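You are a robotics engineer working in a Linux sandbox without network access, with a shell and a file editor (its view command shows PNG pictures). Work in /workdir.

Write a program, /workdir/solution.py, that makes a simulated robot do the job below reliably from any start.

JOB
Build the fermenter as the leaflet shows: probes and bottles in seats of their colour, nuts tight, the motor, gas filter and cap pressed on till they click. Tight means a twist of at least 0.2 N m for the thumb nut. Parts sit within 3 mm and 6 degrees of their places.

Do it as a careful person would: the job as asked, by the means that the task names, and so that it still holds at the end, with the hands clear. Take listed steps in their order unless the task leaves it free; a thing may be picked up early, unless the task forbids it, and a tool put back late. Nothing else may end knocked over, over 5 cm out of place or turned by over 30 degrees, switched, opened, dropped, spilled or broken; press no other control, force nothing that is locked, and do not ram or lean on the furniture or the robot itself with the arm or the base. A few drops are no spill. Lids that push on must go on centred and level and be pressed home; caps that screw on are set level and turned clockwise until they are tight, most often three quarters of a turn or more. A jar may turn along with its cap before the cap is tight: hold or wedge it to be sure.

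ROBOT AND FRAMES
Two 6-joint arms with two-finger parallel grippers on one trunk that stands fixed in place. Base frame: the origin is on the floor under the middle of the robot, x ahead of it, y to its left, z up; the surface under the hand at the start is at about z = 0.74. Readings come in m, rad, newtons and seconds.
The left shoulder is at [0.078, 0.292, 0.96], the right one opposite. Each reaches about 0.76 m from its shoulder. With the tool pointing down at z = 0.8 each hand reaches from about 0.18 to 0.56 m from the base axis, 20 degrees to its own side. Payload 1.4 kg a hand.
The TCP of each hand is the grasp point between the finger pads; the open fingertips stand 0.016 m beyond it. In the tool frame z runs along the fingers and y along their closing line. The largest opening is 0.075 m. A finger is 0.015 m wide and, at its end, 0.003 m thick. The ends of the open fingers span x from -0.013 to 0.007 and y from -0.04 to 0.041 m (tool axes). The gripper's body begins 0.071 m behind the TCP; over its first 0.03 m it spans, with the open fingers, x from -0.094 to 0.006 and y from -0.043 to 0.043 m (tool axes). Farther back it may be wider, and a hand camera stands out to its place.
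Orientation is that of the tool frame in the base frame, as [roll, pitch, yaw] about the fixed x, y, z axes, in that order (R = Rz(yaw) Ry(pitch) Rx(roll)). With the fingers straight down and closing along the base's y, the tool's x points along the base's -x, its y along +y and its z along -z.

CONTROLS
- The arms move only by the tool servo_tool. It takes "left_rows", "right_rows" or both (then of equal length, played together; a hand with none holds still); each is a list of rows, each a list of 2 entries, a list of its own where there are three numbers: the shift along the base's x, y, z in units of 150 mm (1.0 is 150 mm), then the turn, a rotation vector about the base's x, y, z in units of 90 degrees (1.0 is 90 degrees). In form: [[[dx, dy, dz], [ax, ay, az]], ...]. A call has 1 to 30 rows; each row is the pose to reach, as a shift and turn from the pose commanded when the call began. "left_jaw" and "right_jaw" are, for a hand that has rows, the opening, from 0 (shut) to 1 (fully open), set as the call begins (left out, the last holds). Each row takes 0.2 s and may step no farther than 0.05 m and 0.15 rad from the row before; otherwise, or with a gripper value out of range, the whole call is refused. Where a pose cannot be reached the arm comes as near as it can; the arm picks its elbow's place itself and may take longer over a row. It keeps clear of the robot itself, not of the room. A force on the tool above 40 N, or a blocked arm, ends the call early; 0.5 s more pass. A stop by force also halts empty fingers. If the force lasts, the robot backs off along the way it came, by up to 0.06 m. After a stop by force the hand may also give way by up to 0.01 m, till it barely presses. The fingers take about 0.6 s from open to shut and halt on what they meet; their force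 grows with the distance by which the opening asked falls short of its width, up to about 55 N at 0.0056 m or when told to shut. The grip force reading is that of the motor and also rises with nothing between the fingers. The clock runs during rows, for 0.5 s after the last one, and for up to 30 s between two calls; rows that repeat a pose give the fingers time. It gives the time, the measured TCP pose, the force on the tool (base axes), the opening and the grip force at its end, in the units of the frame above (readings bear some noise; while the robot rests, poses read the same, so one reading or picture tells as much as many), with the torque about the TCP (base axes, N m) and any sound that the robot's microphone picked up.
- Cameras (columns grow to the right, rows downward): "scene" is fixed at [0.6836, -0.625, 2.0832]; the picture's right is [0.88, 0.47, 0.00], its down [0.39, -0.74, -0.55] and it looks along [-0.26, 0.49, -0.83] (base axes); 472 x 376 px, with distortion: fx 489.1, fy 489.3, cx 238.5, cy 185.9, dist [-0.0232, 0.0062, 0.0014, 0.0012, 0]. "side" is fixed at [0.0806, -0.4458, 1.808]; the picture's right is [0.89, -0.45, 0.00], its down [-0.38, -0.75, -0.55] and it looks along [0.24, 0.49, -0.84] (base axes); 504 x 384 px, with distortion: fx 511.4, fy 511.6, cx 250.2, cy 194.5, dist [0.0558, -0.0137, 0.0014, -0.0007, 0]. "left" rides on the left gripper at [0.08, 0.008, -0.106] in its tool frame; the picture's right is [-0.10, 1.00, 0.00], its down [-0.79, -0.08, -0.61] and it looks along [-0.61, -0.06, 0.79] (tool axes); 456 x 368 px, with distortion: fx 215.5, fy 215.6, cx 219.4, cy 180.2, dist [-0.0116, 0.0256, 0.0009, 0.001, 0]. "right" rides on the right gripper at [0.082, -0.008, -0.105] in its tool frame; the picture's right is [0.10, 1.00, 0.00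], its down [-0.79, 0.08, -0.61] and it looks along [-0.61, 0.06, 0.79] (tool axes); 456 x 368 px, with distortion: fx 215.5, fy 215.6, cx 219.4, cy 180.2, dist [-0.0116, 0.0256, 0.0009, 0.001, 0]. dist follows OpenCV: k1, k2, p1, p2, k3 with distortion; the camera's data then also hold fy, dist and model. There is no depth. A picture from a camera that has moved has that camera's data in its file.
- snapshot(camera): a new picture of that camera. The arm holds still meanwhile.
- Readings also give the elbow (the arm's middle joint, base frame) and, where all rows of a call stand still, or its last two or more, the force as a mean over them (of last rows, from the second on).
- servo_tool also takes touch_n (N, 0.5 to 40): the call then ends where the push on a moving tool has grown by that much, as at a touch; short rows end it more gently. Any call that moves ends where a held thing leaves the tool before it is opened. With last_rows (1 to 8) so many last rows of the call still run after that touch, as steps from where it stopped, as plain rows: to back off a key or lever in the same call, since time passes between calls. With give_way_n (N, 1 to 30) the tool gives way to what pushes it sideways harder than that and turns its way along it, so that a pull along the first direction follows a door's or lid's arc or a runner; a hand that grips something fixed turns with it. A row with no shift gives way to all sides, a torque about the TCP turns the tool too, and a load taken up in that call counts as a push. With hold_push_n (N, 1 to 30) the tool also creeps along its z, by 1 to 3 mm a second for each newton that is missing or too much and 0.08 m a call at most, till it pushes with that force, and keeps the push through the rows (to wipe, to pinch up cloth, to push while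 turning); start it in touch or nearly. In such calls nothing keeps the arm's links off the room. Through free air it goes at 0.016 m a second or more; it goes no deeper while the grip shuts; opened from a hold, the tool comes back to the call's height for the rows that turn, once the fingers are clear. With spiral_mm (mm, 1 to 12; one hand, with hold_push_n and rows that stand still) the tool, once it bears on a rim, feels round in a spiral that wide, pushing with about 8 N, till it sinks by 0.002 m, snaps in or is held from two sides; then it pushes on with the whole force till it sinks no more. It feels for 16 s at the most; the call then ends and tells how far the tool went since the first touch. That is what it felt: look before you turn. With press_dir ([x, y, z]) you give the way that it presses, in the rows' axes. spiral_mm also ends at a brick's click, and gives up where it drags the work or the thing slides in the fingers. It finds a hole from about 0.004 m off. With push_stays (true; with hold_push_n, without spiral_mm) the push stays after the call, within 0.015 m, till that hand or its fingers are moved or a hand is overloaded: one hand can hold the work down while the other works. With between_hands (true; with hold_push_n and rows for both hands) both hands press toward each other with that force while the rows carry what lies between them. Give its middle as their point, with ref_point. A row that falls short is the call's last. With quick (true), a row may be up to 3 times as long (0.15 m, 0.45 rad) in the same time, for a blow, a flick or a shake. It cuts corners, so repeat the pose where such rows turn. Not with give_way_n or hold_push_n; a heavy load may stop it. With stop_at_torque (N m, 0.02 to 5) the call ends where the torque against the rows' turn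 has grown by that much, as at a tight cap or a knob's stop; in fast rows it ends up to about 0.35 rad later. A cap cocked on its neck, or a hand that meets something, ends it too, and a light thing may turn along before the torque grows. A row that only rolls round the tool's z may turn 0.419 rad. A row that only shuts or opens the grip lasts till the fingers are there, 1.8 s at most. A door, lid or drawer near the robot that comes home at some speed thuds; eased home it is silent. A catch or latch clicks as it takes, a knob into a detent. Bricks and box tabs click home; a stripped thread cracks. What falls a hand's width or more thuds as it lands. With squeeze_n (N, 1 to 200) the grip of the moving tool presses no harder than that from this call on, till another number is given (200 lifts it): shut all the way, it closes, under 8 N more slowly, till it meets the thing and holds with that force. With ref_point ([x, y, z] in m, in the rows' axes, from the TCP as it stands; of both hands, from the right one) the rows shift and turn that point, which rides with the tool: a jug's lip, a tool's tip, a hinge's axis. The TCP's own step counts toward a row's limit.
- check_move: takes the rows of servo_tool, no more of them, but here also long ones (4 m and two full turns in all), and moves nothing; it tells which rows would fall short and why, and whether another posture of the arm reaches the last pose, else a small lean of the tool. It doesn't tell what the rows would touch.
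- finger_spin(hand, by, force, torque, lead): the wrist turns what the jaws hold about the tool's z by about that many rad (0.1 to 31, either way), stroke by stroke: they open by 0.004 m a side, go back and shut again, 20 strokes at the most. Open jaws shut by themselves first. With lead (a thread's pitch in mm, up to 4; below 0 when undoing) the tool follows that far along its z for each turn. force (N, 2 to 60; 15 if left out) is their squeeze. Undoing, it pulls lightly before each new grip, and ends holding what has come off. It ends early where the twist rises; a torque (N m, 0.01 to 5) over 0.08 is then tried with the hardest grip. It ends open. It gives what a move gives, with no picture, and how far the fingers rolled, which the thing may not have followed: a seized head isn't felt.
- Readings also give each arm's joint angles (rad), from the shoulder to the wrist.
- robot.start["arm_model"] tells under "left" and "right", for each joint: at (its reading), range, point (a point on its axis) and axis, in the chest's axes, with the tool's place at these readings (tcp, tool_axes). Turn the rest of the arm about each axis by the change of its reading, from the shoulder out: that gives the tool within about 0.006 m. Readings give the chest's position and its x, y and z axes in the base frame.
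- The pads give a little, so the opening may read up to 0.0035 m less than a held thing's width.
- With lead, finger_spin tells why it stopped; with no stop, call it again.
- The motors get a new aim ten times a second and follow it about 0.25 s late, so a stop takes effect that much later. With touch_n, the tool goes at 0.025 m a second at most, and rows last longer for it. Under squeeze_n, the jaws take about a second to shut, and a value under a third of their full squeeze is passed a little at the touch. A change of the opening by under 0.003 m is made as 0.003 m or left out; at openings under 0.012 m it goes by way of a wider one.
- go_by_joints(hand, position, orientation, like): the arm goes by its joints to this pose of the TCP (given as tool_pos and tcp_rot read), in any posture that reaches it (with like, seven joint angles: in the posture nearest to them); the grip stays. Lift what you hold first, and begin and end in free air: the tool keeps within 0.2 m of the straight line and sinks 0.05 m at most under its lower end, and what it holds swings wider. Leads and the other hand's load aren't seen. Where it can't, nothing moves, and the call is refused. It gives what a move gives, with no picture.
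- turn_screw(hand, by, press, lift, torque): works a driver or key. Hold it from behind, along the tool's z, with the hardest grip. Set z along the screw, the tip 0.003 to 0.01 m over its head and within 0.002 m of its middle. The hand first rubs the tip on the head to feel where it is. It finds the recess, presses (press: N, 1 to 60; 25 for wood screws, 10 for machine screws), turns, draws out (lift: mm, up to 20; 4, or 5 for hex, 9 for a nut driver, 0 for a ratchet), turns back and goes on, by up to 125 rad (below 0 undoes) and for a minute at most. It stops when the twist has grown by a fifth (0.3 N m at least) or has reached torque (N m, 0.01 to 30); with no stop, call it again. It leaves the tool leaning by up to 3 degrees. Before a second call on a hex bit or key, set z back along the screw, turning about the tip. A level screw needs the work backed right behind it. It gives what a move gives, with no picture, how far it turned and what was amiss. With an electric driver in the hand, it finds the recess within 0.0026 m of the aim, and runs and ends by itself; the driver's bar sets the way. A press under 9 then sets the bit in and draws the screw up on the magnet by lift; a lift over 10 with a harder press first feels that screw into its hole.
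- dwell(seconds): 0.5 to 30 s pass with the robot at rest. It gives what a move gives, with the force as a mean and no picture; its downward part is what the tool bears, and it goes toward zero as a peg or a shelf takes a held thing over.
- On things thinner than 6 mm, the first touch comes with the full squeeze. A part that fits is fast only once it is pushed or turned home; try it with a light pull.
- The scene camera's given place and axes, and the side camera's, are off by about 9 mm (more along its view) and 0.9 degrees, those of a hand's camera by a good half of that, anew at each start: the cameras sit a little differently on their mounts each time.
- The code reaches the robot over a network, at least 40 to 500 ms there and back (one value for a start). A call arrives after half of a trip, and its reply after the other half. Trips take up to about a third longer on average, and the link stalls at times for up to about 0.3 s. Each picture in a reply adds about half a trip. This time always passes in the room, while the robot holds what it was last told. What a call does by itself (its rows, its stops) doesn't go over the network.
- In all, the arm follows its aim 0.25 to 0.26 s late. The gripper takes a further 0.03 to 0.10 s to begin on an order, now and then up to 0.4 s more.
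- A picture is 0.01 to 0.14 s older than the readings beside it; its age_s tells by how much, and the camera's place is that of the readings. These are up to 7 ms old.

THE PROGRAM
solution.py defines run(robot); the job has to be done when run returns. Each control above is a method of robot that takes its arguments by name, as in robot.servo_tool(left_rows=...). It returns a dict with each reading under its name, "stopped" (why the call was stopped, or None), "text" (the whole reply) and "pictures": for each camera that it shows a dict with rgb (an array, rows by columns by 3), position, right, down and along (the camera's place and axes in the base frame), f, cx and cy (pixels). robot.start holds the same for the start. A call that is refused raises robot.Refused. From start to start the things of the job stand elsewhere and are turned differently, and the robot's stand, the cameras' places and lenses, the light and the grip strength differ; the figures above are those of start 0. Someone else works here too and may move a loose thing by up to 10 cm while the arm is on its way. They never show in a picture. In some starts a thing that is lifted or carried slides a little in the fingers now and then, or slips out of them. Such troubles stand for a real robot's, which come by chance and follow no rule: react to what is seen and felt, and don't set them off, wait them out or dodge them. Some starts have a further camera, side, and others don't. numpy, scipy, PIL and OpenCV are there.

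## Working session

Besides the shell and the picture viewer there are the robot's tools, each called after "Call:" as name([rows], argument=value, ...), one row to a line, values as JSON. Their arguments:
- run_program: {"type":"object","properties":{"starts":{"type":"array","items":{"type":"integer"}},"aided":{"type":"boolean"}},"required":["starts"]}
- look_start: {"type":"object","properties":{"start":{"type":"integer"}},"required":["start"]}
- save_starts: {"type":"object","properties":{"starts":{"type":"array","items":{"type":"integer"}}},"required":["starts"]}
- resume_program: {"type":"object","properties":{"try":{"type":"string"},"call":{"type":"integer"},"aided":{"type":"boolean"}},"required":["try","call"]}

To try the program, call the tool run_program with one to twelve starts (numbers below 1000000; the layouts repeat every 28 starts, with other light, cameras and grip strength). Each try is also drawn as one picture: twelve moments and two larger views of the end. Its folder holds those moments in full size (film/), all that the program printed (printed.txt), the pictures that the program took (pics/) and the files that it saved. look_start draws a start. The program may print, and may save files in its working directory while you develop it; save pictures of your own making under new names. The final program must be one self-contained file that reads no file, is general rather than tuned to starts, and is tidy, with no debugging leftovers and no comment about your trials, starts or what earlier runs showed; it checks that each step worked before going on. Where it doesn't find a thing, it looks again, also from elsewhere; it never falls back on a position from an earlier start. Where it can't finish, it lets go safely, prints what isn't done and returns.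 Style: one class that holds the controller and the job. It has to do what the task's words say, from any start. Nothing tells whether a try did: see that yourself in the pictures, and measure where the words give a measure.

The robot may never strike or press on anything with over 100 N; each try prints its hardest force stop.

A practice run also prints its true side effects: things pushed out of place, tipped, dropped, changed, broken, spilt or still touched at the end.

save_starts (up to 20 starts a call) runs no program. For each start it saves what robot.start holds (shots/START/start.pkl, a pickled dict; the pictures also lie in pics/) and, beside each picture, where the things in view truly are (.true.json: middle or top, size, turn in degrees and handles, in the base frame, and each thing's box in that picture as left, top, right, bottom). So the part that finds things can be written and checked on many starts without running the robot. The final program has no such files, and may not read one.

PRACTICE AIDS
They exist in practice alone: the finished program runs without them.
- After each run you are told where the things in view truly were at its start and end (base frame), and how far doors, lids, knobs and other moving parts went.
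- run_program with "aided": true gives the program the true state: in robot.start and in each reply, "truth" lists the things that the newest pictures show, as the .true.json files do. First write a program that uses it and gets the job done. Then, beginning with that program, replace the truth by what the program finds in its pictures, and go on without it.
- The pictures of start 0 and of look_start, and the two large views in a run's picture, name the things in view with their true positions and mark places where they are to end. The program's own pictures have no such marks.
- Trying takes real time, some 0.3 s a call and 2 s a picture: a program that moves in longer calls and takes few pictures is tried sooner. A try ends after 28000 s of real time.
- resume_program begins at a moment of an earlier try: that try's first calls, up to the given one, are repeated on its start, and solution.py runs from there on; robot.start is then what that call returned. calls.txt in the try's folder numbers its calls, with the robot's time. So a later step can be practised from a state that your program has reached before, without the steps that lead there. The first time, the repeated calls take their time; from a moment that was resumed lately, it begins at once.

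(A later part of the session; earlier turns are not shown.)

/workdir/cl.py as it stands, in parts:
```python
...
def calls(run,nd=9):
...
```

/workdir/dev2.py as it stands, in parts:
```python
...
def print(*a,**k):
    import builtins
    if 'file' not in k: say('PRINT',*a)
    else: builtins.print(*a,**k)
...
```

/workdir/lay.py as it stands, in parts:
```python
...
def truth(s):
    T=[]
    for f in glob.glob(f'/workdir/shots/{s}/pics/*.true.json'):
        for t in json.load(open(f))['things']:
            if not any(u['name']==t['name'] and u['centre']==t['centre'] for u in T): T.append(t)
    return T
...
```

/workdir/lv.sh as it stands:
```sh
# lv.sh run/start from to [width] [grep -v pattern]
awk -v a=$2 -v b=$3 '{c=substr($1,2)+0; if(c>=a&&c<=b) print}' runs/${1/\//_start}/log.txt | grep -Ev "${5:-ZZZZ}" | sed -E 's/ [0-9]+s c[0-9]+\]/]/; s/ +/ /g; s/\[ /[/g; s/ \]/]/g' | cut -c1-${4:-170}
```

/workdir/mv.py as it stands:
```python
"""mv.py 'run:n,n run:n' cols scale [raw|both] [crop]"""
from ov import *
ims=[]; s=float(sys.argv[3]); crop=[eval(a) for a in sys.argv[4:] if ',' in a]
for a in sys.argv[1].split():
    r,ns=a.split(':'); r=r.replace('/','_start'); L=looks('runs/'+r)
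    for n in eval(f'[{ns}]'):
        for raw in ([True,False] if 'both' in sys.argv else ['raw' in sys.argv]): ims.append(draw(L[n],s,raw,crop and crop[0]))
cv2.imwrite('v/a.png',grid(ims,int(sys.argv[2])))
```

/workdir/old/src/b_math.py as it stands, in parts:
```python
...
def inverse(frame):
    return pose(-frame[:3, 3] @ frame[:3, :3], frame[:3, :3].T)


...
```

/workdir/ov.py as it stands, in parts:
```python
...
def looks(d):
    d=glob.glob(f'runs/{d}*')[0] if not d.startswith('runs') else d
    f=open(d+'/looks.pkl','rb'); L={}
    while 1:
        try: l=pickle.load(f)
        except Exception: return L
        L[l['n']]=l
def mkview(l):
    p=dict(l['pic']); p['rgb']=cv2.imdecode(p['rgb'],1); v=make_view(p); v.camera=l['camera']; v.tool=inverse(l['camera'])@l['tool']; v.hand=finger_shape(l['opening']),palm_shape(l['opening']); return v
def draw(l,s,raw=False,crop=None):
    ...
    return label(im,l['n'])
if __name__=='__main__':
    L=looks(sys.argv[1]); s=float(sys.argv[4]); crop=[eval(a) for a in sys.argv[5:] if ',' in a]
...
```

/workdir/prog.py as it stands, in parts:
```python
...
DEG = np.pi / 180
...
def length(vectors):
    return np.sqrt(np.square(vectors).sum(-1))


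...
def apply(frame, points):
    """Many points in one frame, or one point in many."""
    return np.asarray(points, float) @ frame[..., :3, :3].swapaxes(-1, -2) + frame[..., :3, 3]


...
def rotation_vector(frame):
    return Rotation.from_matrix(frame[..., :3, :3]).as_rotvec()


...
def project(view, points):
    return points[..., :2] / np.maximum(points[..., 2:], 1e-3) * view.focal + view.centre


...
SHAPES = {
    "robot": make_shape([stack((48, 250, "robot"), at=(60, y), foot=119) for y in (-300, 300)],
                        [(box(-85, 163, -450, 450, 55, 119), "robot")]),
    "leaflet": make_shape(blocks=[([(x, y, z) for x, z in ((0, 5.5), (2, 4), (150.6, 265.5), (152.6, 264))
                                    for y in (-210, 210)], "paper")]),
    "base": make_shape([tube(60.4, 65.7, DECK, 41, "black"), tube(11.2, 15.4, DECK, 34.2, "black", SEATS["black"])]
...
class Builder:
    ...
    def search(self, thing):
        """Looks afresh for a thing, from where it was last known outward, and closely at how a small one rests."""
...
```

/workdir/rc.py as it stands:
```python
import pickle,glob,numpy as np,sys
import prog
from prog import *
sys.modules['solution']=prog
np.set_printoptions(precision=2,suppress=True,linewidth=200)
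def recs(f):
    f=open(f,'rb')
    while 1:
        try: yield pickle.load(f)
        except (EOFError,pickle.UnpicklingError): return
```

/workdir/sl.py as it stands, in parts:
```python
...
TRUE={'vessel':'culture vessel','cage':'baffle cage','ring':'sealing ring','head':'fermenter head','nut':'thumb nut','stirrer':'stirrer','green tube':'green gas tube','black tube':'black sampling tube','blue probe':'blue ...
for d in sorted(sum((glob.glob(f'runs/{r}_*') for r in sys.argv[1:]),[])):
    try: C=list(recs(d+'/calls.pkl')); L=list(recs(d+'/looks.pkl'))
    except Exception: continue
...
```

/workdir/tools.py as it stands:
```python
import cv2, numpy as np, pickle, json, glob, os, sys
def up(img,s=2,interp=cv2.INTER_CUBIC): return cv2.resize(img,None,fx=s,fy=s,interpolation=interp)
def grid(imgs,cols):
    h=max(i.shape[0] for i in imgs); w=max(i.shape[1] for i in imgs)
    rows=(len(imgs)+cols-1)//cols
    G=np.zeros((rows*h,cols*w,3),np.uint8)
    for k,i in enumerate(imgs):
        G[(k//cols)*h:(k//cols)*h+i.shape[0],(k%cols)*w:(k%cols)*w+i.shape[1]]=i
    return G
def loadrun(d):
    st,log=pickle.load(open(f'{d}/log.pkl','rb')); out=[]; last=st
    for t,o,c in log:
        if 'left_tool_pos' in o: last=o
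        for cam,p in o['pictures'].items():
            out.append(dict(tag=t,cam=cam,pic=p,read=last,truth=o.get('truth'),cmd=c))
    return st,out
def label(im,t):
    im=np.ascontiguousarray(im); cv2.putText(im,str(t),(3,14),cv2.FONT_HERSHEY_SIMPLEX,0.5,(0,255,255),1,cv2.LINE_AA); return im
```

View /workdir/v/a.png

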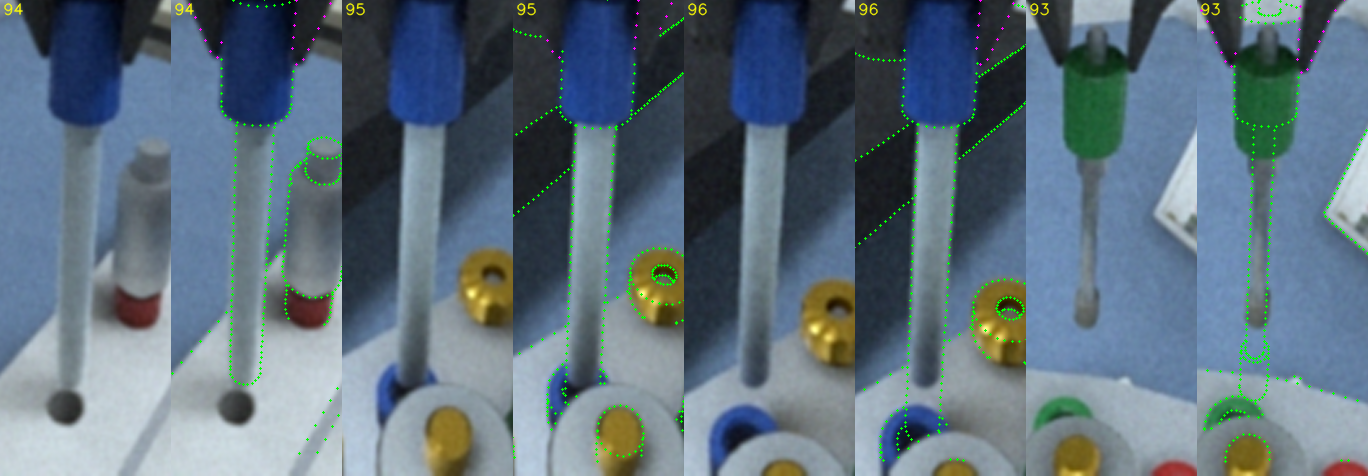

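```bash
cd /workdir && cat > lw.sh <<'E'
# lw.sh run/start from to name [skip]
./lv.sh $1 $2 $3 900 "${5:-steer}" | python -c "
import sys,re
for l in sys.stdin:
    l=l.rstrip()
    if '] look' in l: l=l[:l.index('look')+6]+' '+' '.join(re.findall(r'(?:$4)[^:]*:(\S+)',l))
    print(re.sub(r' ?M \[.*?\]| dq \[.*?\]| gates \[.*?\]| z \[.*?\]| yaw \S+| axis \[.*?\](?= want)| op \S+(?= F.*\]$)','',l)[:150])"
E
chmod +x lw.sh; ./lw.sh 022/17 186 226 nut 'steer|cross|jaws'
```

```text
[186 p58] REPLY [('stopped', 'stopped in row 8 (right hand): the held thing left the tool; the commanded pose is now the measured one'), ('heard', 'th
[186 p58] PRINT nut: stopped in row 8 (right hand): the held thing left the tool; the commanded pose is now the measured one
[190 p59] look r 
[190 p59] RECOVERED False TRUE [32.2 -440.4 9.] tilt 180 est [62.3 -313.3 212.4]
[190 p59] SEARCH nut
[192 p60] look r 
[194 p61] look r 
[194 p61] locate nut True 0.00@512,106 0.73@462,-334 err [25.2 -52.4 0.5]
[196 p62] look r 0.36/28/1.6
[196 p62] INSPECTED nut False True
[198 p63] look r 0.42/30/6.4 0.75/24/0.8
[198 p63] INSPECTED nut False True
[198 p63] locate nut True 0.31@462,-334 0.30@451,-333 0.37@451,-336 0.45@458,-341 0.41@459,-341 0.45@466,-343 0.39@470,-337 0.55@475,-334 0.62@474,-33
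[198 p63] FOUND nut axis [-78.2 -32.1 53.4] TRUE [32.2 -440.4 9.] tilt 180 est [32.9 -439.3 11.5]
[198 p63] plan nut right cost 12.6 [458.3 -336.6 755.4] tilt 46 hd 22 0.045 [284. -29.1 740.]
[200 p64] look r 0.33/46/6.1
[200 p64] PRINT nut: it is not where it was
[203 p65] look r 0.56/31/3.5
[203 p65] RECOVERED True TRUE [32.2 -440.4 9.] tilt 180 est [30.5 -442.2 11.5]
[203 p65] plan nut right cost 13.8 [456.1 -340. 755.3] tilt 47 hd 26 0.045 [301.6 -56.7 740.]
[205 p66] look r 0.09/50/0.5
[205 p66] PRINT nut: it is not where it was
[208 p67] look r 0.53/32/0.7
[208 p67] RECOVERED True TRUE [32.2 -440.4 9.] tilt 180 est [30.8 -442.2 11.2]
[208 p67] plan nut right cost 13.0 [456.4 -340.1 755.3] tilt 42 hd 26 0.045 [283.3 -165.2 740.]
[211 p68] look r 0.51/46/2.3
[212 p68] slide err [1.6 0.2 1.7] F [0.3 -0.2 1.1]
[216 p68] slide err [-1.2 0.3 -1.7] F [0.6 -0.5 -1.7]
[217 p69] look r 0.16/48/0.9
[217 p69] hold moved [0. 0. 0.][0. 0. 0.] TRUE [30.2 -439.4 37.] tilt 179 est [28.1 -442.3 38.6]
[219 p70] look r 0.15/47/0.9 0.61/52/2.3 0.71/45/0.4
[219 p70] hold moved [0. 0. 0.][0. 0. 0.] TRUE [-148.8 -270.3 28.] tilt 120 est [-149.1 -270.8 32.4]
[220 p70] slide err [2.5 0.1 10.3] F [-0.2 -1.1 5.2]
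[222 p70] press (1.5,) False in berth [-0.8 -2.8 10.3] axis [-0.6 7.7] F [-0.8 -0.5 1.5]
[222 p70] PRINT nut: something is in the way
[223 p71] look r 0.15/46/1.5 0.58/55/0.8 0.72/49/0.2
[223 p71] RECOVERED True TRUE [-146.8 -271.3 16.] tilt 124 est [-147.7 -271.3 19.9]
[223 p71] plan nut right cost 10.0 held None [253.4 -29.8 740.]
[225 p72] look r 0.15/47/1.4 0.44/12/0.2
[225 p72] hold moved [0. 0. 0.][0. 0. 0.] TRUE [-181.8 -141.3 24.] tilt 124 est [-181.9 -139.6 28.5]
[226 p72] slide err [0.6 5.8 10.1] F [0. -1.4 4.4]
```

```bash
cd /workdir && ./lw.sh 022/9 598 645 conden 'cross' | head -42;  ./lw.sh 022/27 752 764 conden 'cross'
```

```text
[598 p109] jaws (0.0464,) op 46.2 F [0.5 0.1 1.2] 0.1
[599 p109] slide err [-1.3 0.4 -1.] F [-1.2 0.7 -0.4]
[600 p110] look l 
[600 p110] LET GO motor True in berth [0.5 -0.4 -0.7] axis [9.7 3.]
[600 p110] ==== STEP 13 condenser
[600 p110] plan condenser right cost 12.3 [478.1 -274.6 940.6] tilt 40 hd 0 0.018300000000000004 home
[604 p111] look r 0.67/55/0.5
[605 p111] slide err [-0.3 -1.1 -1.3] F [-1. -0.4 -0.2]
[606 p112] look r 0.64/52/0.1
[607 p112] steer [-0.1 -0.9] -> [0. -0.8] 1
[608 p112] slide err [0.7 -0.2 0.4] F [-0.7 0.3 -0.3]
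[608 p112] steer [0.7 -0.2] -> [0.7 -0.2] 0
[609 p112] jaws (0,) op 0.5 F [0.5 0.1 0.8] 0.1
[609 p112] PRINT condenser: the fingers missed it
[610 p112] jaws (0.0055,) op 5.1 F [0.1 -0.6 -0.7] 0.1
[612 p113] look r 0.55/43/0.3
[612 p113] RECOVERED True TRUE [99.2 -383.3 146.] tilt 0 est [100.8 -383.8 145.7]
[612 p113] plan condenser right cost 12.3 [478.1 -274.5 940.6] tilt 40 hd 0 0.018300000000000004 home
[614 p114] look r 0.62/56/0.1
[615 p114] slide err [-0.7 0.1 -1.2] F [0.3 0.3 -0.5]
[616 p115] look r 0.63/52/0.1
[616 p115] steer [-0.5 0.1] -> [-0.5 0.1] 0
[617 p115] slide err [-0.9 -0.1 0.9] F [-0.7 0. -1.1]
[617 p115] steer [-0.9 -0.1] -> [-0.9 -0.1] 0
[618 p115] jaws (0,) op 10.5 F [0.5 -0.2 1.1] 32.1
[619 p115] slide err [1.5 -0. 4.4] F [1.5 -0.1 -0.3]
[620 p116] look r 0.57/59/2.1
[620 p116] hold moved [-1.8 -0.3 -0.2][-4.7 -16.9 4.] TRUE [105.3 -383.3 187.] tilt 4 est [104.8 -383.6 187.5]
[623 p117] look r 0.73/21/1.6
[623 p117] hold moved [-4.7 0. 3.9][-1.1 90.3 0.2] TRUE [39.3 -3.3 206.] tilt 6 est [38.4 -2.9 207.]
[624 p117] dip in berth [-4. -6.2 28.3] want 6.8 F [-1.6 -1.8 -0.5]
[625 p117] steer [-4.3 -6.7] -> [-0.4 -0.7] 1
[626 p118] look r 0.70/12/0.1
[626 p118] hold moved [-0.5 -0. 0.5][-0.5 10. 0.4] TRUE [42.3 2.6 201.] tilt 6 est [41.8 2.7 201.8]
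[632 p118] steer [-0.6 0.2] -> [0.3 0.1] 6
[633 p118] dip in berth [-1. -0.8 20.4] want 12.5 F [0.3 0.3 0.1]
[634 p118] slide err [-0.7 -0.6 5.4] F [0.1 0.4 0.4]
[636 p118] press (3.5,) False in berth [-0.7 1.2 4.9] axis [1.4 -15.6] F [1.7 1.8 0.7]
[637 p118] slide err [2. -0.7 3.] F [0.3 0.2 -0.9]
[638 p118] dip in berth [2.4 -1.3 27.7] want 9.2 F [-0.6 -1.2 0.4]
[640 p118] steer [2.1 -1.7] -> [0.4 -0.6] 2
[641 p119] look r 0.70/12/0.1
[752 p113] slide err [0.3 0.4 2.3] F [2. 3. 0.4]
[753 p114] look r 
[753 p114] LET GO motor True in berth [-0.2 0. 0.6] axis [0.1 -1.7]
[753 p114] ==== STEP 13 condenser
[753 p114] plan condenser right cost 12.0 [427.8 -222.7 940.4] tilt 40 hd 15 0.018300000000000004 home
[756 p115] look r 0.64/60/0.4
[757 p115] slide err [-0.1 -0.3 0.2] F [0.5 -0.5 -0.9]
[758 p116] look r 0.69/51/0.3
[759 p116] steer [0.2 -0.8] -> [0.1 -0.] 1
[760 p116] slide err [1.4 -0.8 2.3] F [-0.6 -0.5 -0.7]
[761 p116] dip want 2.4 F [-1.4 1.3 0.5]
[763 p116] steer [1.6 -1.] -> [1. 0.2] 2
[764 p116] jaws (0,) op 0.0 F [0.5 -0.2 -0.7] 25.8
[764 p116] PRINT condenser: the fingers missed it
```

```bash
cd /workdir && grep '"condenser", "red"' old/src_ctx5/e_parts.py; for r in 018 019 022; do for d in runs/${r}_start*; do awk '/STEP 13/{f=1} /STEP 14/{f=0} f' $d/log.txt | python -c "
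import sys,re
o=[];z=''
for l in sys.stdin:
    if ' plan ' in l: o.append('|'+' '.join(re.findall(r'tilt \d+|held',l)))
    m=re.search(r'slide err \[(.*?)\].*F \[(.*?)\]',l)
    if m: z='dz'+m[1].split()[2]+'/F'+m[2].split()[2]
    m=re.search(r'dip want.*F \[(.*?)\]',l)
    if m: z+='/dipF'+m[1].split()[2]
    if 'jaws (0,)' in l: o.append(z+' op'+l.split('op ')[1].split()[0]); n=0
    if 'hold moved' in l and 'tilt' in l:
        n+=1
        if n<4: o.append('T'+l.split('tilt ')[1].split()[0])
    if ' press' in l and n<6: o.append('P'+re.search(r'berth \[(.*?)\]',l)[1].split()[2])
if o: print('$d'[5:],*o)"; done; done;  python mv.py "022/9:116,117 022/2:123 022/27:118" 4 3 raw 235,200,110,130
```

```text
    probe_step("condenser", "red", 24.3, 101, (11, 0), width=11.8, spare=6.5),
018_start10 |tilt 25 dz1.2/F0.3 op10.6 T6 T1 T1 P0.7
018_start14 |tilt 35 dz1.7/F0.3 op0.0
019_start0 |tilt 25 dz1.9/F2.1 op10.6 T6 T1 T1 P-0.3 |tilt 35 dz3./F-0.4/dipF0.4 op9.9 T1 T1 T1 P-0.3
019_start11 |tilt 25 dz1.1/F0.4 op10.5 T5 T3 T2 P-0.2
019_start13 |tilt 40 dz2.8/F0.3/dipF0.7 op10.7 T5 T7 T7 P1.8
019_start3 |tilt 30 dz2.7/F1.6/dipF1.1 op10.4 T5 T1 T1 P0.3
019_start4 |tilt 45 dz2.3/F0.3/dipF0.6 op10.4 T3 T3 T3 P-0.6
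019_start6 |tilt 25 dz1.2/F-0.5 op10.9 T5 T1 T0 P0.9
022_start18 |tilt 50 dz-0.6/F-0.6 op10.5 T4 T1 T1 P-1.4
022_start2 |tilt 40 dz1.3/F0.5 op10.7 T0 T2 T2 P-1.3
022_start21 |tilt 40 dz0.4/F0. op10.5 T0 T2 T2 P0.3
022_start27 |tilt 40 dz2.3/F-0.7/dipF0.5 op0.0 |tilt 40 dz0.5/F-0.7 op10.6 T1 T1 T1 P-0.3
022_start9 |tilt 40 dz0.4/F-0.3 op0.5 |tilt 40 dz0.9/F-1.1 op10.5 T4 T6 T6 P4.9 P5.1 P5.3 P5.4 P5.5 P5.4 |held
```

View /workdir/v/a.png

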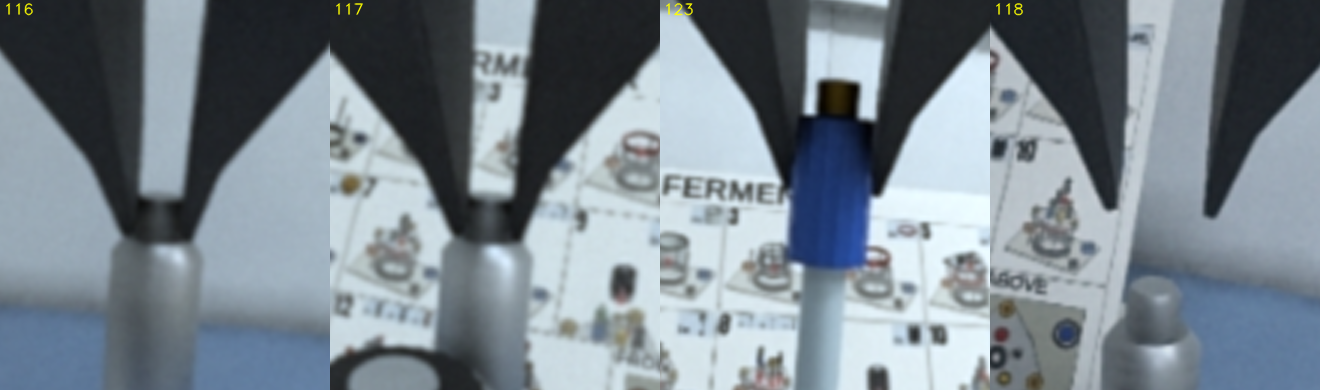

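```bash
cd /workdir && python - <<'E'
from rc import *
for d,ns in (('022_start9',(608,609,617,618)),('022_start27',(763,764))):
    for n,f,k,o in recs(f'runs/{d}/calls.pkl'):
        if n in ns: print(n,o['time_s'],o['right_tool_pos'],o['right_tcp_rot'],o['right_opening'],o['right_finger_force'])
E
./lw.sh 022/21 257 296 nut 'steer|cross|INSP|look|SEARCH' | cut -c1-125; grep -h -E "DROP|FOUND|PRINT" runs/022_start3[38]/log.txt | sed -E 's/ [0-9]+s c[0-9]+\]/]/; s/ +/ /g; s/\[ /[/g; s/ \]/]/g; s/TRUE.*tilt/T/; s/ yaw.*//; s/\.[0-9]*//g' | grep -v DROP | cut -c1-70 | paste - - 
```

```text
608 1302.1 [0.4799, -0.2823, 0.9336] [3.117, 0.66, 3.119] 0.0186 0.5
609 1304.5 [0.4843, -0.2826, 0.9394] [3.114, 0.683, 3.117] 0.0005 0.1
617 1315.6 [0.4781, -0.2833, 0.9339] [3.119, 0.66, 3.117] 0.0181 0.1
618 1318.0 [0.4796, -0.2827, 0.9361] [3.119, 0.668, 3.119] 0.0105 32.1
763 1485.3 [0.4286, -0.2335, 0.9423] [3.111, 0.717, -2.888] 0.0182 0.3
764 1487.7 [0.4322, -0.2329, 0.9454] [3.112, 0.735, -2.888] 0.0 25.8
[257 p56] REPLY [('stopped', 'stopped in row 5 (right hand): the held thing left the tool; the commanded pose is now the meas
[257 p56] PRINT nut: stopped in row 5 (right hand): the held thing left the tool; the commanded pose is now the measured one
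[259 p56] jaws (0.005,) op 6.0 F [-0.7 0.4 -0.1] 0.0
[261 p57] RECOVERED False TRUE [147.2 -531.4 9.] tilt 180 est [-5.8 -503. 177.9]
[265 p59] locate nut True 0.00@404,134 0.56@572,-470 0.55@571,-470 0.28@568,-466 0.56@572,-470 0.00@606,-273 0.57@562,-470 0.
[269 p61] locate nut True 0.37@576,-476 0.24@570,-476 0.37@568,-481 0.41@573,-485 0.40@576,-483 0.39@577,-481 0.46@585,-481 0
[269 p61] FOUND nut axis [-46.6 -70.7 53.2] TRUE [147.2 -531.4 9.] tilt 180 est [145.8 -531.9 11.7]
[269 p61] plan nut right cost 5.6 [572.4 -474.2 762.7] tilt 24 hd -115 0.045 home
[273 p62] slide err [-1.6 -3.9 0.3] F [1.7 -0.9 0.1]
[275 p62] jaws (0,) op 17.0 F [-1.9 0.7 0.2] 36.0
[275 p62] PRINT nut: the fingers missed it
[276 p62] jaws (0.022000000000000002,) op 22.0 F [-0.6 -0.2 1.] 0.0
[278 p63] RECOVERED True TRUE [151.2 -532.4 9.] tilt 180 est [154. -530.6 11.1]
[278 p63] plan nut right cost 5.7 [580.6 -473.5 762.5] tilt 26 hd -114 0.045 home
[282 p64] slide err [-2.3 -2.2 -0.2] F [1.2 -1.6 2.4]
[285 p64] jaws (0,) op 17.0 F [-0.9 0.2 0.7] 36.0
[285 p64] PRINT nut: the fingers missed it
[286 p64] jaws (0.022000000000000002,) op 22.0 F [-1.1 -0.2 1.1] 0.1
[288 p65] RECOVERED True
[288 p65] plan nut right cost 5.1 [586.8 -471.9 761.8] tilt 23 hd -113 0.045 home
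[291 p66] slide err [-0.7 -2.9 1.1] F [1. 0. -0.1]
[293 p66] jaws (0,) op 23.0 F [0. -1.2 2.8] 36.3
[294 p66] slide err [0.8 0.1 -2.4] F [-0.5 0.6 -0.6]
[294 p66] PRINT nut: it slipped out of the fingers
[295 p66] jaws (0.021500000000000002,) op 21.5 F [0. 0.8 -0.1] 0.1
[67 p24] FOUND cap axis [-99 -14 1] 	[89 p30] PRINT nut what looked like it is something else
[114 p37] FOUND filter axis [10 -92 35] 	[134 p43] FOUND motor axis [-100 -0 -1] 
[162 p49] FOUND cap axis [0 0 100] 	[184 p55] FOUND nut axis [-52 -71 46] T 180
[205 p61] FOUND filter axis [90 17 39] 	[225 p67] FOUND motor axis [-100 0 -1] 
[246 p73] FOUND cap axis [0 0 100] 	[264 p76] PRINT nut the arm fell short
[295 p85] FOUND filter axis [0 0 100] 	[317 p91] FOUND motor axis [0 -0 -100] 
[334 p95] FOUND vial axis [-99 4 4] T 90	[350 p99] FOUND yellow probe axis [97 21 6] T 90
[426 p131] PRINT cage it is nowhere to be seen	[448 p136] FOUND stirrer axis [-99 -1 10] T 87
[464 p138] PRINT acid bottle the arm fell short	[476 p142] PRINT rec something is in the way
[489 p145] PRINT condenser stopped in row 13 (right hand): the force o	[56 p19] FOUND cap axis [0 0 100] 
[76 p25] FOUND nut axis [-81 -20 54] T 54	[99 p32] FOUND filter axis [79 46 39] 
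[122 p38] FOUND motor axis [-100 -0 -0] 	[145 p44] FOUND cap axis [-97 21 1] 
[165 p50] FOUND nut axis [54 61 57] T 54	[169 p51] PRINT filter the fingers met something
[194 p58] FOUND motor axis [0 -0 -100] 	[215 p64] FOUND cap axis [0 0 100] 
[244 p71] FOUND nut axis [0 0 -100] T 180	[247 p72] PRINT filter stopped in row 4 (right hand): the arm was bloc
[253 p74] PRINT motor it is not where it was	[276 p79] FOUND blue probe axis [87 48 2] T 88
[293 p83] FOUND alkali bottle axis [-100 -1 -2] T 90	[309 p87] FOUND black tube axis [-99 -0 5] 
[327 p91] FOUND vessel axis [0 0 100] 	[344 p95] FOUND green tube axis [-100 -0 2] 
[363 p100] FOUND blue probe axis [96 -25 4] T 88	[379 p104] FOUND alkali bottle axis [-98 -20 -1] T 90
[395 p108] FOUND black tube axis [-86 -50 5] T 87	[414 p112] FOUND vessel axis [0 0 100] T 0
[414 p112] PRINT green tube no grasp	[420 p113] PRINT Not done: vessel, cage, ring, head, nut, nut, nut, st
```

```bash
cd /workdir && cat > cr.py <<'E'
"""cr.py 'run:n,n@ref' name cols [both]: crops round a thing (pose from look ref)"""
from ov import *
ims=[]; W=170
for a in sys.argv[1].split():
    r,ns=a.split(':'); ns,ref=ns.split('@'); ref,idx=ref.split('#'); L=looks('runs/'+r.replace('/','_start')); name,F,_=L[int(ref)]['things'][int(idx)]; sh=SHAPES[name]
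    F=inverse(L[int(ref)]['things'][1][1])@F
    for n in eval(f'[{ns}]'):
        l=dict(L[n]); v=mkview(l); G=l['things'][1][1]@F; l['things']=list(l['things']); l['things'][int(idx)]=name,G,True
        c=apply(inverse(v.camera)@G,sh.centre); x,y=v.size-1-project(v,c); w=3*sh.reach*215/c[2]
        for raw in ([True,False] if 'both' in sys.argv else [True]): ims.append(draw(l,W/w,raw,(x,y,w,w))[:W,:W])
cv2.imwrite('v/a.png',grid(ims,int(sys.argv[2])))
E
python - <<'E'
from ov import *
for r,n in (('17',64),('21',62),('33',56),('38',26),('38',72)):
    L=looks('runs/022_start'+r); print([(i,round(f[2,2],2)) for i,(m,f,k) in enumerate(L[n]['things']) if m=='nut'])
print([(i,m) for i,(m,f,k) in enumerate(L[n]['things'])])
E
python cr.py "022/17:62,63,64,68@64#8 022/21:60,61,62@62#8 022/33:54,55@56#8 022/38:24,25@26#8 022/38:70@72#8" 8 both
```

```text
[(8, np.float64(0.53)), (9, np.float64(1.0)), (10, np.float64(1.0))]
[(8, np.float64(1.0)), (9, np.float64(0.57)), (10, np.float64(1.0))]
[(8, np.float64(0.47)), (9, np.float64(1.0)), (10, np.float64(1.0))]Traceback (most recent call last):
  File "<stdin>", line 3, in <module>
KeyError: 26
Traceback (most recent call last):
  File "/workdir/cr.py", line 10, in <module>
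    for raw in ([True,False] if 'both' in sys.argv else [True]): ims.append(draw(l,W/w,raw,(x,y,w,w))[:W,:W])
                                                                            ~~~~^^^^^^^^^^^^^^^^^^^^^
  File "/workdir/ov.py", line 23, in draw
    return label(im,l['n'])
  File "/workdir/tools.py", line 18, in label
    im=np.ascontiguousarray(im); cv2.putText(im,str(t),(3,14),cv2.FONT_HERSHEY_SIMPLEX,0.5,(0,255,255),1,cv2.LINE_AA); return im
                                 ~~~~~~~~~~~^^^^^^^^^^^^^^^^^^^^^^^^^^^^^^^^^^^^^^^^^^^^^^^^^^^^^^^^^^^^^^^^^^^^^^^^^
cv2.error: OpenCV(4.12.0) :-1: error: (-5:Bad argument) in function 'putText'
> Overload resolution failed:
>  - Layout of the output array img is incompatible with cv::Mat
>  - Expected Ptr<cv::UMat> for argument 'img'
```

View /workdir/v/a.png

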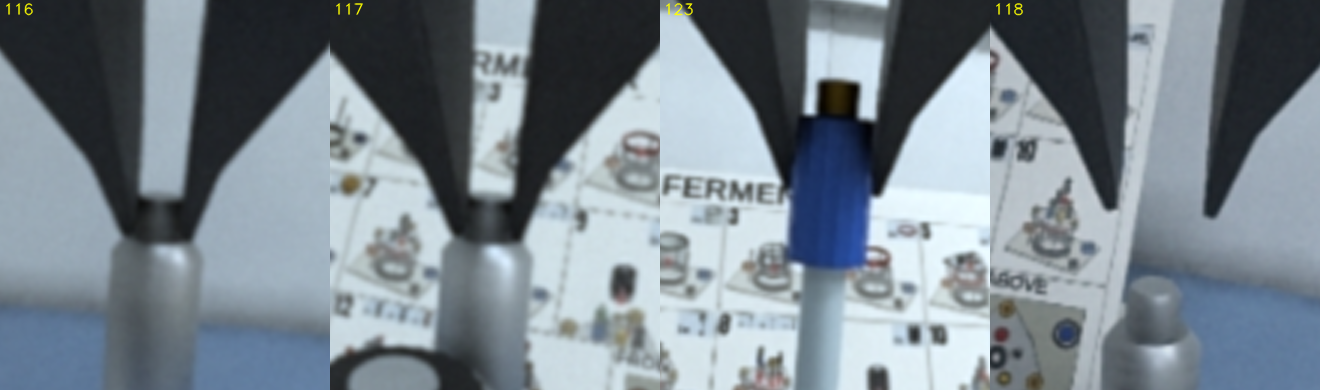

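```bash
cd /workdir && cat > cr.py <<'E'
"""cr.py 'run:n,n@ref#idx' cols [both]: crops round a thing (pose from look ref)"""
from ov import *
W=170
def crop(l,idx,F,raw):
    l=dict(l); v=mkview(l); G=l['things'][1][1]@F; l['things']=list(l['things']); name=l['things'][idx][0]; l['things'][idx]=name,G,True; sh=SHAPES[name]
    c=apply(inverse(v.camera)@G,sh.centre); x,y=v.size-1-project(v,c); w=3*sh.reach*215/c[2]
    try: return draw(l,W/w,raw,(x,y,w,w))[:W,:W]
    except Exception: return np.zeros((W,W,3),np.uint8)
if __name__=='__main__':
    ims=[]
    for a in sys.argv[1].split():
        r,ns=a.split(':'); ns,ref=ns.split('@'); ref,idx=map(int,ref.split('#')); L=looks('runs/'+r.replace('/','_start')); R=L[min(n for n in L if n>=ref)]['things']
        ims+=[crop(L[n],idx,inverse(R[1][1])@R[idx][1],raw) for n in eval(f'[{ns}]') if n in L for raw in ([True,False] if 'both' in sys.argv else [True])]
    cv2.imwrite('v/a.png',grid(ims,int(sys.argv[2])))
E
python cr.py "022/17:62,63,64,68@64#8 022/21:60,61,62@62#9 022/33:54,55@56#8 022/38:24,25@26#8 022/38:70@72#8" 8 both
```

```text
(no output)
```

View /workdir/v/a.png

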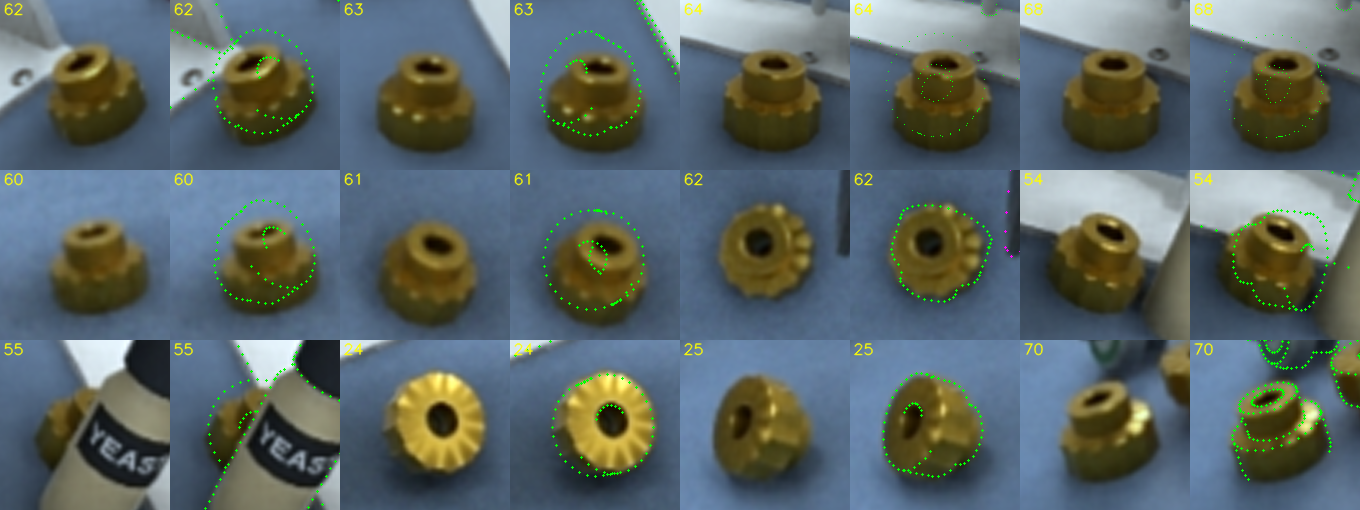

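```bash
cd /workdir && ./lw.sh 022/21 76 100 cage 'steer|cross|slide|jaws|dip' | grep -E "look|FOUND"; ./lw.sh 022/17 66 80 cage 'steer|cross|slide|jaws|dip' | grep -A2 "plan cage"; python mv.py "022/7:30,33" 2 3.2 raw 130,290,210,150; cp v/a.png v/b.png;  python mv.py "022/7:33" 1 3.2 raw 345,285,215,165; python - <<'E'
import cv2
from tools import grid
a=cv2.imread('v/b.png'); cv2.imwrite('v/a.png',grid([a[:,:a.shape[1]//2],cv2.imread('v/a.png')],2))
E
```

```text
[83 p26] look l 0.70/244/4.4
[88 p27] look l 
[90 p28] look l 
[92 p29] look l 
[92 p29] FOUND cage axis [0. 0. 100.] TRUE [234.2 413.7 44.] tilt 180 est [230.8 413.4 43.8]
[96 p31] look l 0.62/245/1.6
```

View /workdir/v/a.png

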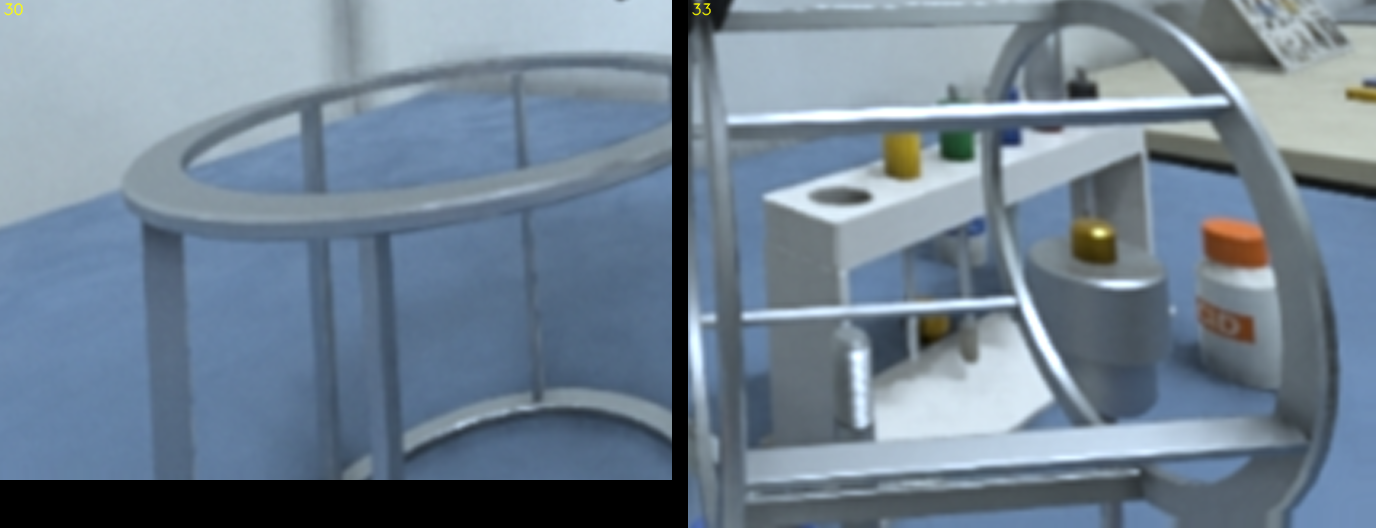

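```bash
cd /workdir && cat > jm.py <<'E'
"""accepted in-hand jumps vs truth (centre error before/after, true tilt vs est tilt)"""
from rc import *
from lay import truth
from sl import TRUE
for d in sorted(sum((glob.glob(f'runs/{r}_*') for r in sys.argv[1:]),[])):
    B=np.array([t for t in truth(int(d.split('start')[-1])%28) if 'yellow' in t['name']][0]['centre'])+(-.10025,.24835,-.09); o=[]
    for l in recs(d+'/looks.pkl'):
        if not l['held']: continue
        f=[f for f in l['fits'] if f['i']==l['held']]
        if not f: continue
        f=f[0]; name,F,_=l['things'][l['held']]; h=SHAPES[name].height; F0=l['camera']@inverse(f['c0'])@f['f0']; mv=length((F-F0)[:3,3])*1e3
        if mv<3: continue
        T=[t for t in l['truth'] or [] if t['name']==TRUE.get(name)]; iB=inverse(l['things'][1][1]); s=''
        if T:
            t=min(T,key=lambda t:length(F[:3,3]-t['centre'])); s=' '.join(f"{length(apply(iB@X,(0,0,h/2))-t['centre']+B)*1e3:.0f}mm{np.degrees(np.arccos(X[2,2]))-t['tilt']:+.0f}" for X in (F0,F))
        o.append(f"p{l['n']} {name[:5]} {mv:.0f}mm {length(rotation_vector(F@inverse(F0)))/DEG:.0f}d s{f['fit'].support:.2f} [{s}]")
    print(d[5:].replace('_start','/'),'; '.join(o[:9]))
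E
sed -i 's/^for d in sorted(sum((glob.glob(f.runs\/{r}_\*.) for r in sys.argv\[1:\]),\[\])):/for d in sorted(sum((glob.glob(f"runs\/{r}_*") for r in sys.argv[1:]),[]))*(__name__=="__main__"):/' sl.py; python jm.py 022 | grep -v "/3[38]"; cat > ps.py <<'E'
import sys,glob,re,collections,numpy as np
S=collections.defaultdict(list)
for d in sum((glob.glob(f'runs/{r}_*') for r in sys.argv[1:]),[]):
    for l in open(d+'/log.txt'):
        if ' plan ' in l: home='home' in l; p=None
        if ' slide err' in l: sl=l
        if ' press' in l: p=l; s=sl
        if 'LET GO' in l and p and home:
            g=lambda l:[np.array(x.split(),float) for x in re.findall(r'\[([-\d. ]+)\]',l)]; a=g(p); name=re.search(r'GO (.*?) (True|False)',l)[1]; h=.1*('probe' in name or 'tube' in name or 'stirr' in name)
            S['probe' if h and name!='stirrer' else name.split()[-1]].append((np.hypot(*(a[0][:2]+h*a[1])),a[0][2],a[2][2],g(s)[0][2]))
for n,v in S.items(): print(n,len(v),*[k+' '+' '.join(f'{x:.1f}' for x in np.percentile(c,[0,5,50,95,100])) for k,c in zip(('| lat','| z','| Fz','| lag'),np.transpose(v))])
E
python ps.py 019 022
```

```text
022/15 p21 cage 6mm 5d s0.68 [6mm+1 1mm+1]; p24 cage 4mm 1d s0.54 [2mm-1 4mm+0]; p84 green 5mm 2d s0.53 [1mm+1 3mm+2]; p85 green 6mm 2d s0.65 [2mm-2 2mm+0]; p95 blue  18mm 8d s0.61 [2mm-2 6mm+7]
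022/16 p57 vesse 4mm 0d s0.76 [8mm+0 5mm+0]; p112 vesse 7mm 0d s0.74 [11mm+0 4mm+1]; p114 vesse 6mm 3d s0.79 [8mm-2 4mm-1]
022/17 
022/18 p26 vesse 8mm 1d s0.68 [8mm+1 2mm+1]
022/2 p34 cage 3mm 1d s0.47 [4mm-1 6mm-0]; p100 stirr 8mm 3d s0.72 [1mm-0 3mm+3]; p122 blue  8mm 3d s0.71 [1mm+0 4mm+1]
022/21 p26 cage 4mm 3d s0.70 [5mm+1 3mm+1]; p32 cage 7mm 5d s0.63 [6mm-179 3mm-178]; p110 stirr 10mm 5d s0.64 [1mm+1 5mm+5]; p141 blue  4mm 2d s0.69 [1mm-0 1mm+0]; p178 acid  5mm 1d s0.78 [3mm-1 2mm-0]
022/27 p29 cage 13mm 8d s0.78 [9mm-7 1mm+0]; p32 cage 4mm 2d s0.59 [4mm-2 5mm-0]; p106 blue  4mm 2d s0.74 [1mm+1 1mm+2]
022/7 p25 vesse 4mm 3d s0.86 [4mm+1 1mm+0]
022/8 p30 cage 11mm 7d s0.76 [7mm-5 3mm-0]; p34 cage 9mm 5d s0.49 [6mm-3 5mm-1]; p81 stirr 3mm 1d s0.55 [0mm-0 2mm-0]; p93 green 3mm 1d s0.39 [20mm-17 19mm-16]; p96 green 11mm 2d s0.53 [19mm-15 13mm-14]; p97 green 20mm 9d s0.57 [17mm-14 8mm-9]
022/9 p24 vesse 3mm 2d s0.85 [4mm+1 1mm+0]; p81 stirr 5mm 2d s0.61 [1mm+1 3mm+0]; p82 stirr 8mm 3d s0.74 [1mm-3 2mm+0]; p92 green 3mm 1d s0.61 [1mm+0 1mm+1]; p116 conde 3mm 1d s0.57 [3mm-3 1mm-2]; p117 conde 3mm 5d s0.73 [2mm-5 1mm-0]; p126 conde 3mm 2d s0.74 [4mm-1 2mm+0]; p144 acid  4mm 2d s0.50 [1mm-0 2mm+2]
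vessel 21 | lat 0.2 0.3 0.9 1.8 4.3 | z -0.2 0.3 1.1 2.3 2.4 | Fz -0.7 -0.5 1.2 2.2 2.6 | lag 1.2 1.3 2.0 3.0 4.6
ring 20 | lat 0.3 0.3 1.1 1.6 2.1 | z -3.3 -1.6 -0.4 0.4 0.5 | Fz 0.4 0.5 1.9 3.0 3.7 | lag -1.9 -0.6 0.0 1.1 1.3
head 20 | lat 0.1 0.1 0.9 1.9 2.7 | z -0.7 -0.6 -0.2 0.8 0.9 | Fz -0.2 -0.1 1.1 2.3 2.3 | lag -0.1 -0.1 0.6 1.6 1.7
nut 51 | lat 0.2 0.3 0.9 2.0 2.8 | z -1.5 -1.0 -0.3 0.5 1.1 | Fz -0.6 -0.2 1.6 2.8 3.5 | lag -1.0 -0.9 0.0 0.8 1.0
stirrer 15 | lat 0.5 0.6 1.2 2.0 2.1 | z -0.7 -0.4 0.2 1.7 2.4 | Fz -1.4 -0.3 2.2 3.4 3.8 | lag -0.4 -0.2 0.7 1.9 2.6
probe 59 | lat 0.1 0.2 0.8 1.8 7.9 | z -6.1 -0.2 0.6 1.1 1.4 | Fz -1.0 0.2 1.7 2.8 3.1 | lag -0.1 0.1 0.9 1.8 3.1
motor 11 | lat 0.8 0.8 1.6 3.0 3.4 | z -3.1 -2.9 -0.9 -0.1 0.1 | Fz -1.1 -0.2 2.4 5.0 5.5 | lag -0.2 0.0 1.4 2.1 2.3
condenser 11 | lat 0.2 0.4 0.8 1.9 1.9 | z -1.4 -1.4 -0.2 1.4 1.8 | Fz -0.8 -0.7 0.7 2.6 2.8 | lag -1.2 -0.9 0.6 1.5 1.5
cap 11 | lat 0.6 0.9 1.5 2.3 2.8 | z 0.7 0.8 1.3 1.6 1.7 | Fz -2.8 -2.4 0.2 3.1 3.5 | lag 2.1 2.2 3.0 3.9 3.9
filter 11 | lat 0.1 0.2 0.6 1.4 1.4 | z 0.3 0.8 1.8 2.5 3.0 | Fz 1.4 1.6 3.0 4.6 4.9 | lag 2.3 2.5 3.5 4.2 4.7
bottle 12 | lat 0.4 0.5 1.2 2.1 2.2 | z -1.1 -1.0 -0.5 1.2 1.4 | Fz 1.2 1.3 2.8 3.6 3.9 | lag -0.9 -0.8 0.1 2.3 2.6
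vial 5 | lat 1.1 1.1 1.7 2.4 2.4 | z -1.2 -1.1 -0.6 -0.5 -0.5 | Fz 1.3 1.5 2.6 3.0 3.1 | lag -0.7 -0.6 0.1 0.8 0.9
```

```bash
cd /workdir && cat > ih.py <<'E'
"""true in-hand slides: image shift of the held thing between looks (optical flow on its own pixels) + truth"""
from rc import *
from ov import mkview
from lay import truth
from sl import TRUE
for d in sorted(sum((glob.glob(f'runs/{r}_*') for r in sys.argv[1:]),[])):
    if d[-2:] in('33','38') : continue
    B=np.array([t for t in truth(int(d.split('start')[-1])%28) if 'yellow' in t['name']][0]['centre'])+(-.10025,.24835,-.09); o=[]; last=None; k=0
    for l in recs(d+'/looks.pkl'):
        if not l['held']: last=None; continue
        f=[f for f in l['fits'] if f['i']==l['held']]
        if not f: continue
        f=f[0]; name=f['name']; h=SHAPES[name].height
        if last is None: loc=inverse(f['c0'])@f['f0']; last=np.zeros(4); k=0
        k+=1; X=l['camera']@loc; T=[t for t in l['truth'] or [] if t['name']==TRUE.get(name)]; iB=inverse(l['things'][1][1])
        if T and k<4:
            t=min(T,key=lambda t:length(X[:3,3]-t['centre'])); e=np.r_[(t['centre']-B-apply(iB@X,(0,0,h/2)))*1e3,t['tilt']-np.degrees(np.arccos(X[2,2]))]
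            if (length((e-last)[:3])>4 and length(e[:3])>3.5 or abs(e-last)[3]>3.5) and name not in('vessel','cage'): o.append(f"p{l['n']}#{k} {name[:5]} xy{length((e-last)[:2]):.0f} z{(e-last)[2]:+.0f} t{(e-last)[3]:+.0f}")
            last=e
    print(d[5:].replace('_start','/'),'; '.join(o[:9]))
E
python ih.py 019 022
```

```text
019/0 p38#1 head xy15 z-1 t+1; p39#2 head xy19 z+0 t-2; p103#1 conde xy3 z+2 t+5; p104#2 conde xy2 z-0 t-8
019/1 p38#1 head xy15 z-0 t+1; p39#2 head xy20 z-0 t-1
019/11 p38#1 head xy15 z-1 t+0; p39#2 head xy21 z-0 t-0; p103#1 conde xy2 z+1 t+4; p104#2 conde xy4 z-0 t-6
019/12 p42#1 head xy15 z-1 t-0; p43#2 head xy22 z-0 t+1
019/13 p42#1 head xy14 z-1 t-0; p43#2 head xy21 z+1 t+0; p121#1 conde xy3 z+1 t+4
019/15 p41#1 head xy13 z+0 t+0; p42#2 head xy27 z-1 t-0
019/16 p51#1 head xy15 z+0 t+1; p52#2 head xy19 z-1 t-1
019/3 p39#1 head xy14 z-1 t-1; p40#2 head xy14 z+1 t+0; p103#1 conde xy3 z+1 t+5; p104#2 conde xy4 z+0 t-8
019/4 p37#1 head xy12 z+0 t+0; p38#2 head xy26 z-2 t-0; p102#2 conde xy2 z+0 t-4
019/6 p38#1 head xy14 z+0 t-0; p39#2 head xy20 z-0 t+1; p82#1 green xy1 z+9 t-1; p83#2 green xy0 z+15 t+1; p109#1 conde xy3 z+1 t+5; p110#2 conde xy6 z-0 t-8
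019/8 p52#1 head xy12 z-1 t-0; p53#2 head xy5 z+1 t-0
019/9 p38#1 head xy15 z-1 t-0; p39#2 head xy21 z+0 t-0; p65#1 nut xy3 z-0 t+180
022/15 p33#1 head xy13 z-0 t+0; p34#2 head xy28 z-1 t+0; p53#1 nut xy1 z-1 t-16; p54#2 nut xy3 z+0 t+31
022/16 
022/17 p53#1 head xy16 z-1 t-0; p54#2 head xy23 z+1 t+0; p69#1 nut xy4 z-2 t+119; p70#2 nut xy3 z-3 t+1; p71#3 nut xy1 z+0 t+4
022/18 p47#1 head xy15 z-0 t+0; p48#2 head xy16 z-1 t-0; p123#2 conde xy3 z+0 t-4
022/2 p43#1 head xy14 z-1 t+0
022/21 p44#1 head xy14 z-1 t+1; p45#2 head xy19 z+0 t-0
022/27 p47#1 head xy13 z-0 t+0; p48#2 head xy26 z-0 t-0
022/7 
022/8 p43#1 head xy14 z-1 t-0; p44#2 head xy6 z-0 t+1; p92#1 green xy17 z-14 t+4; p93#2 green xy12 z+3 t+13; p94#3 green xy0 z-1 t-4
022/9 p42#1 head xy15 z-1 t+0; p43#2 head xy20 z-0 t-1; p154#1 vial xy7 z-0 t-1
```

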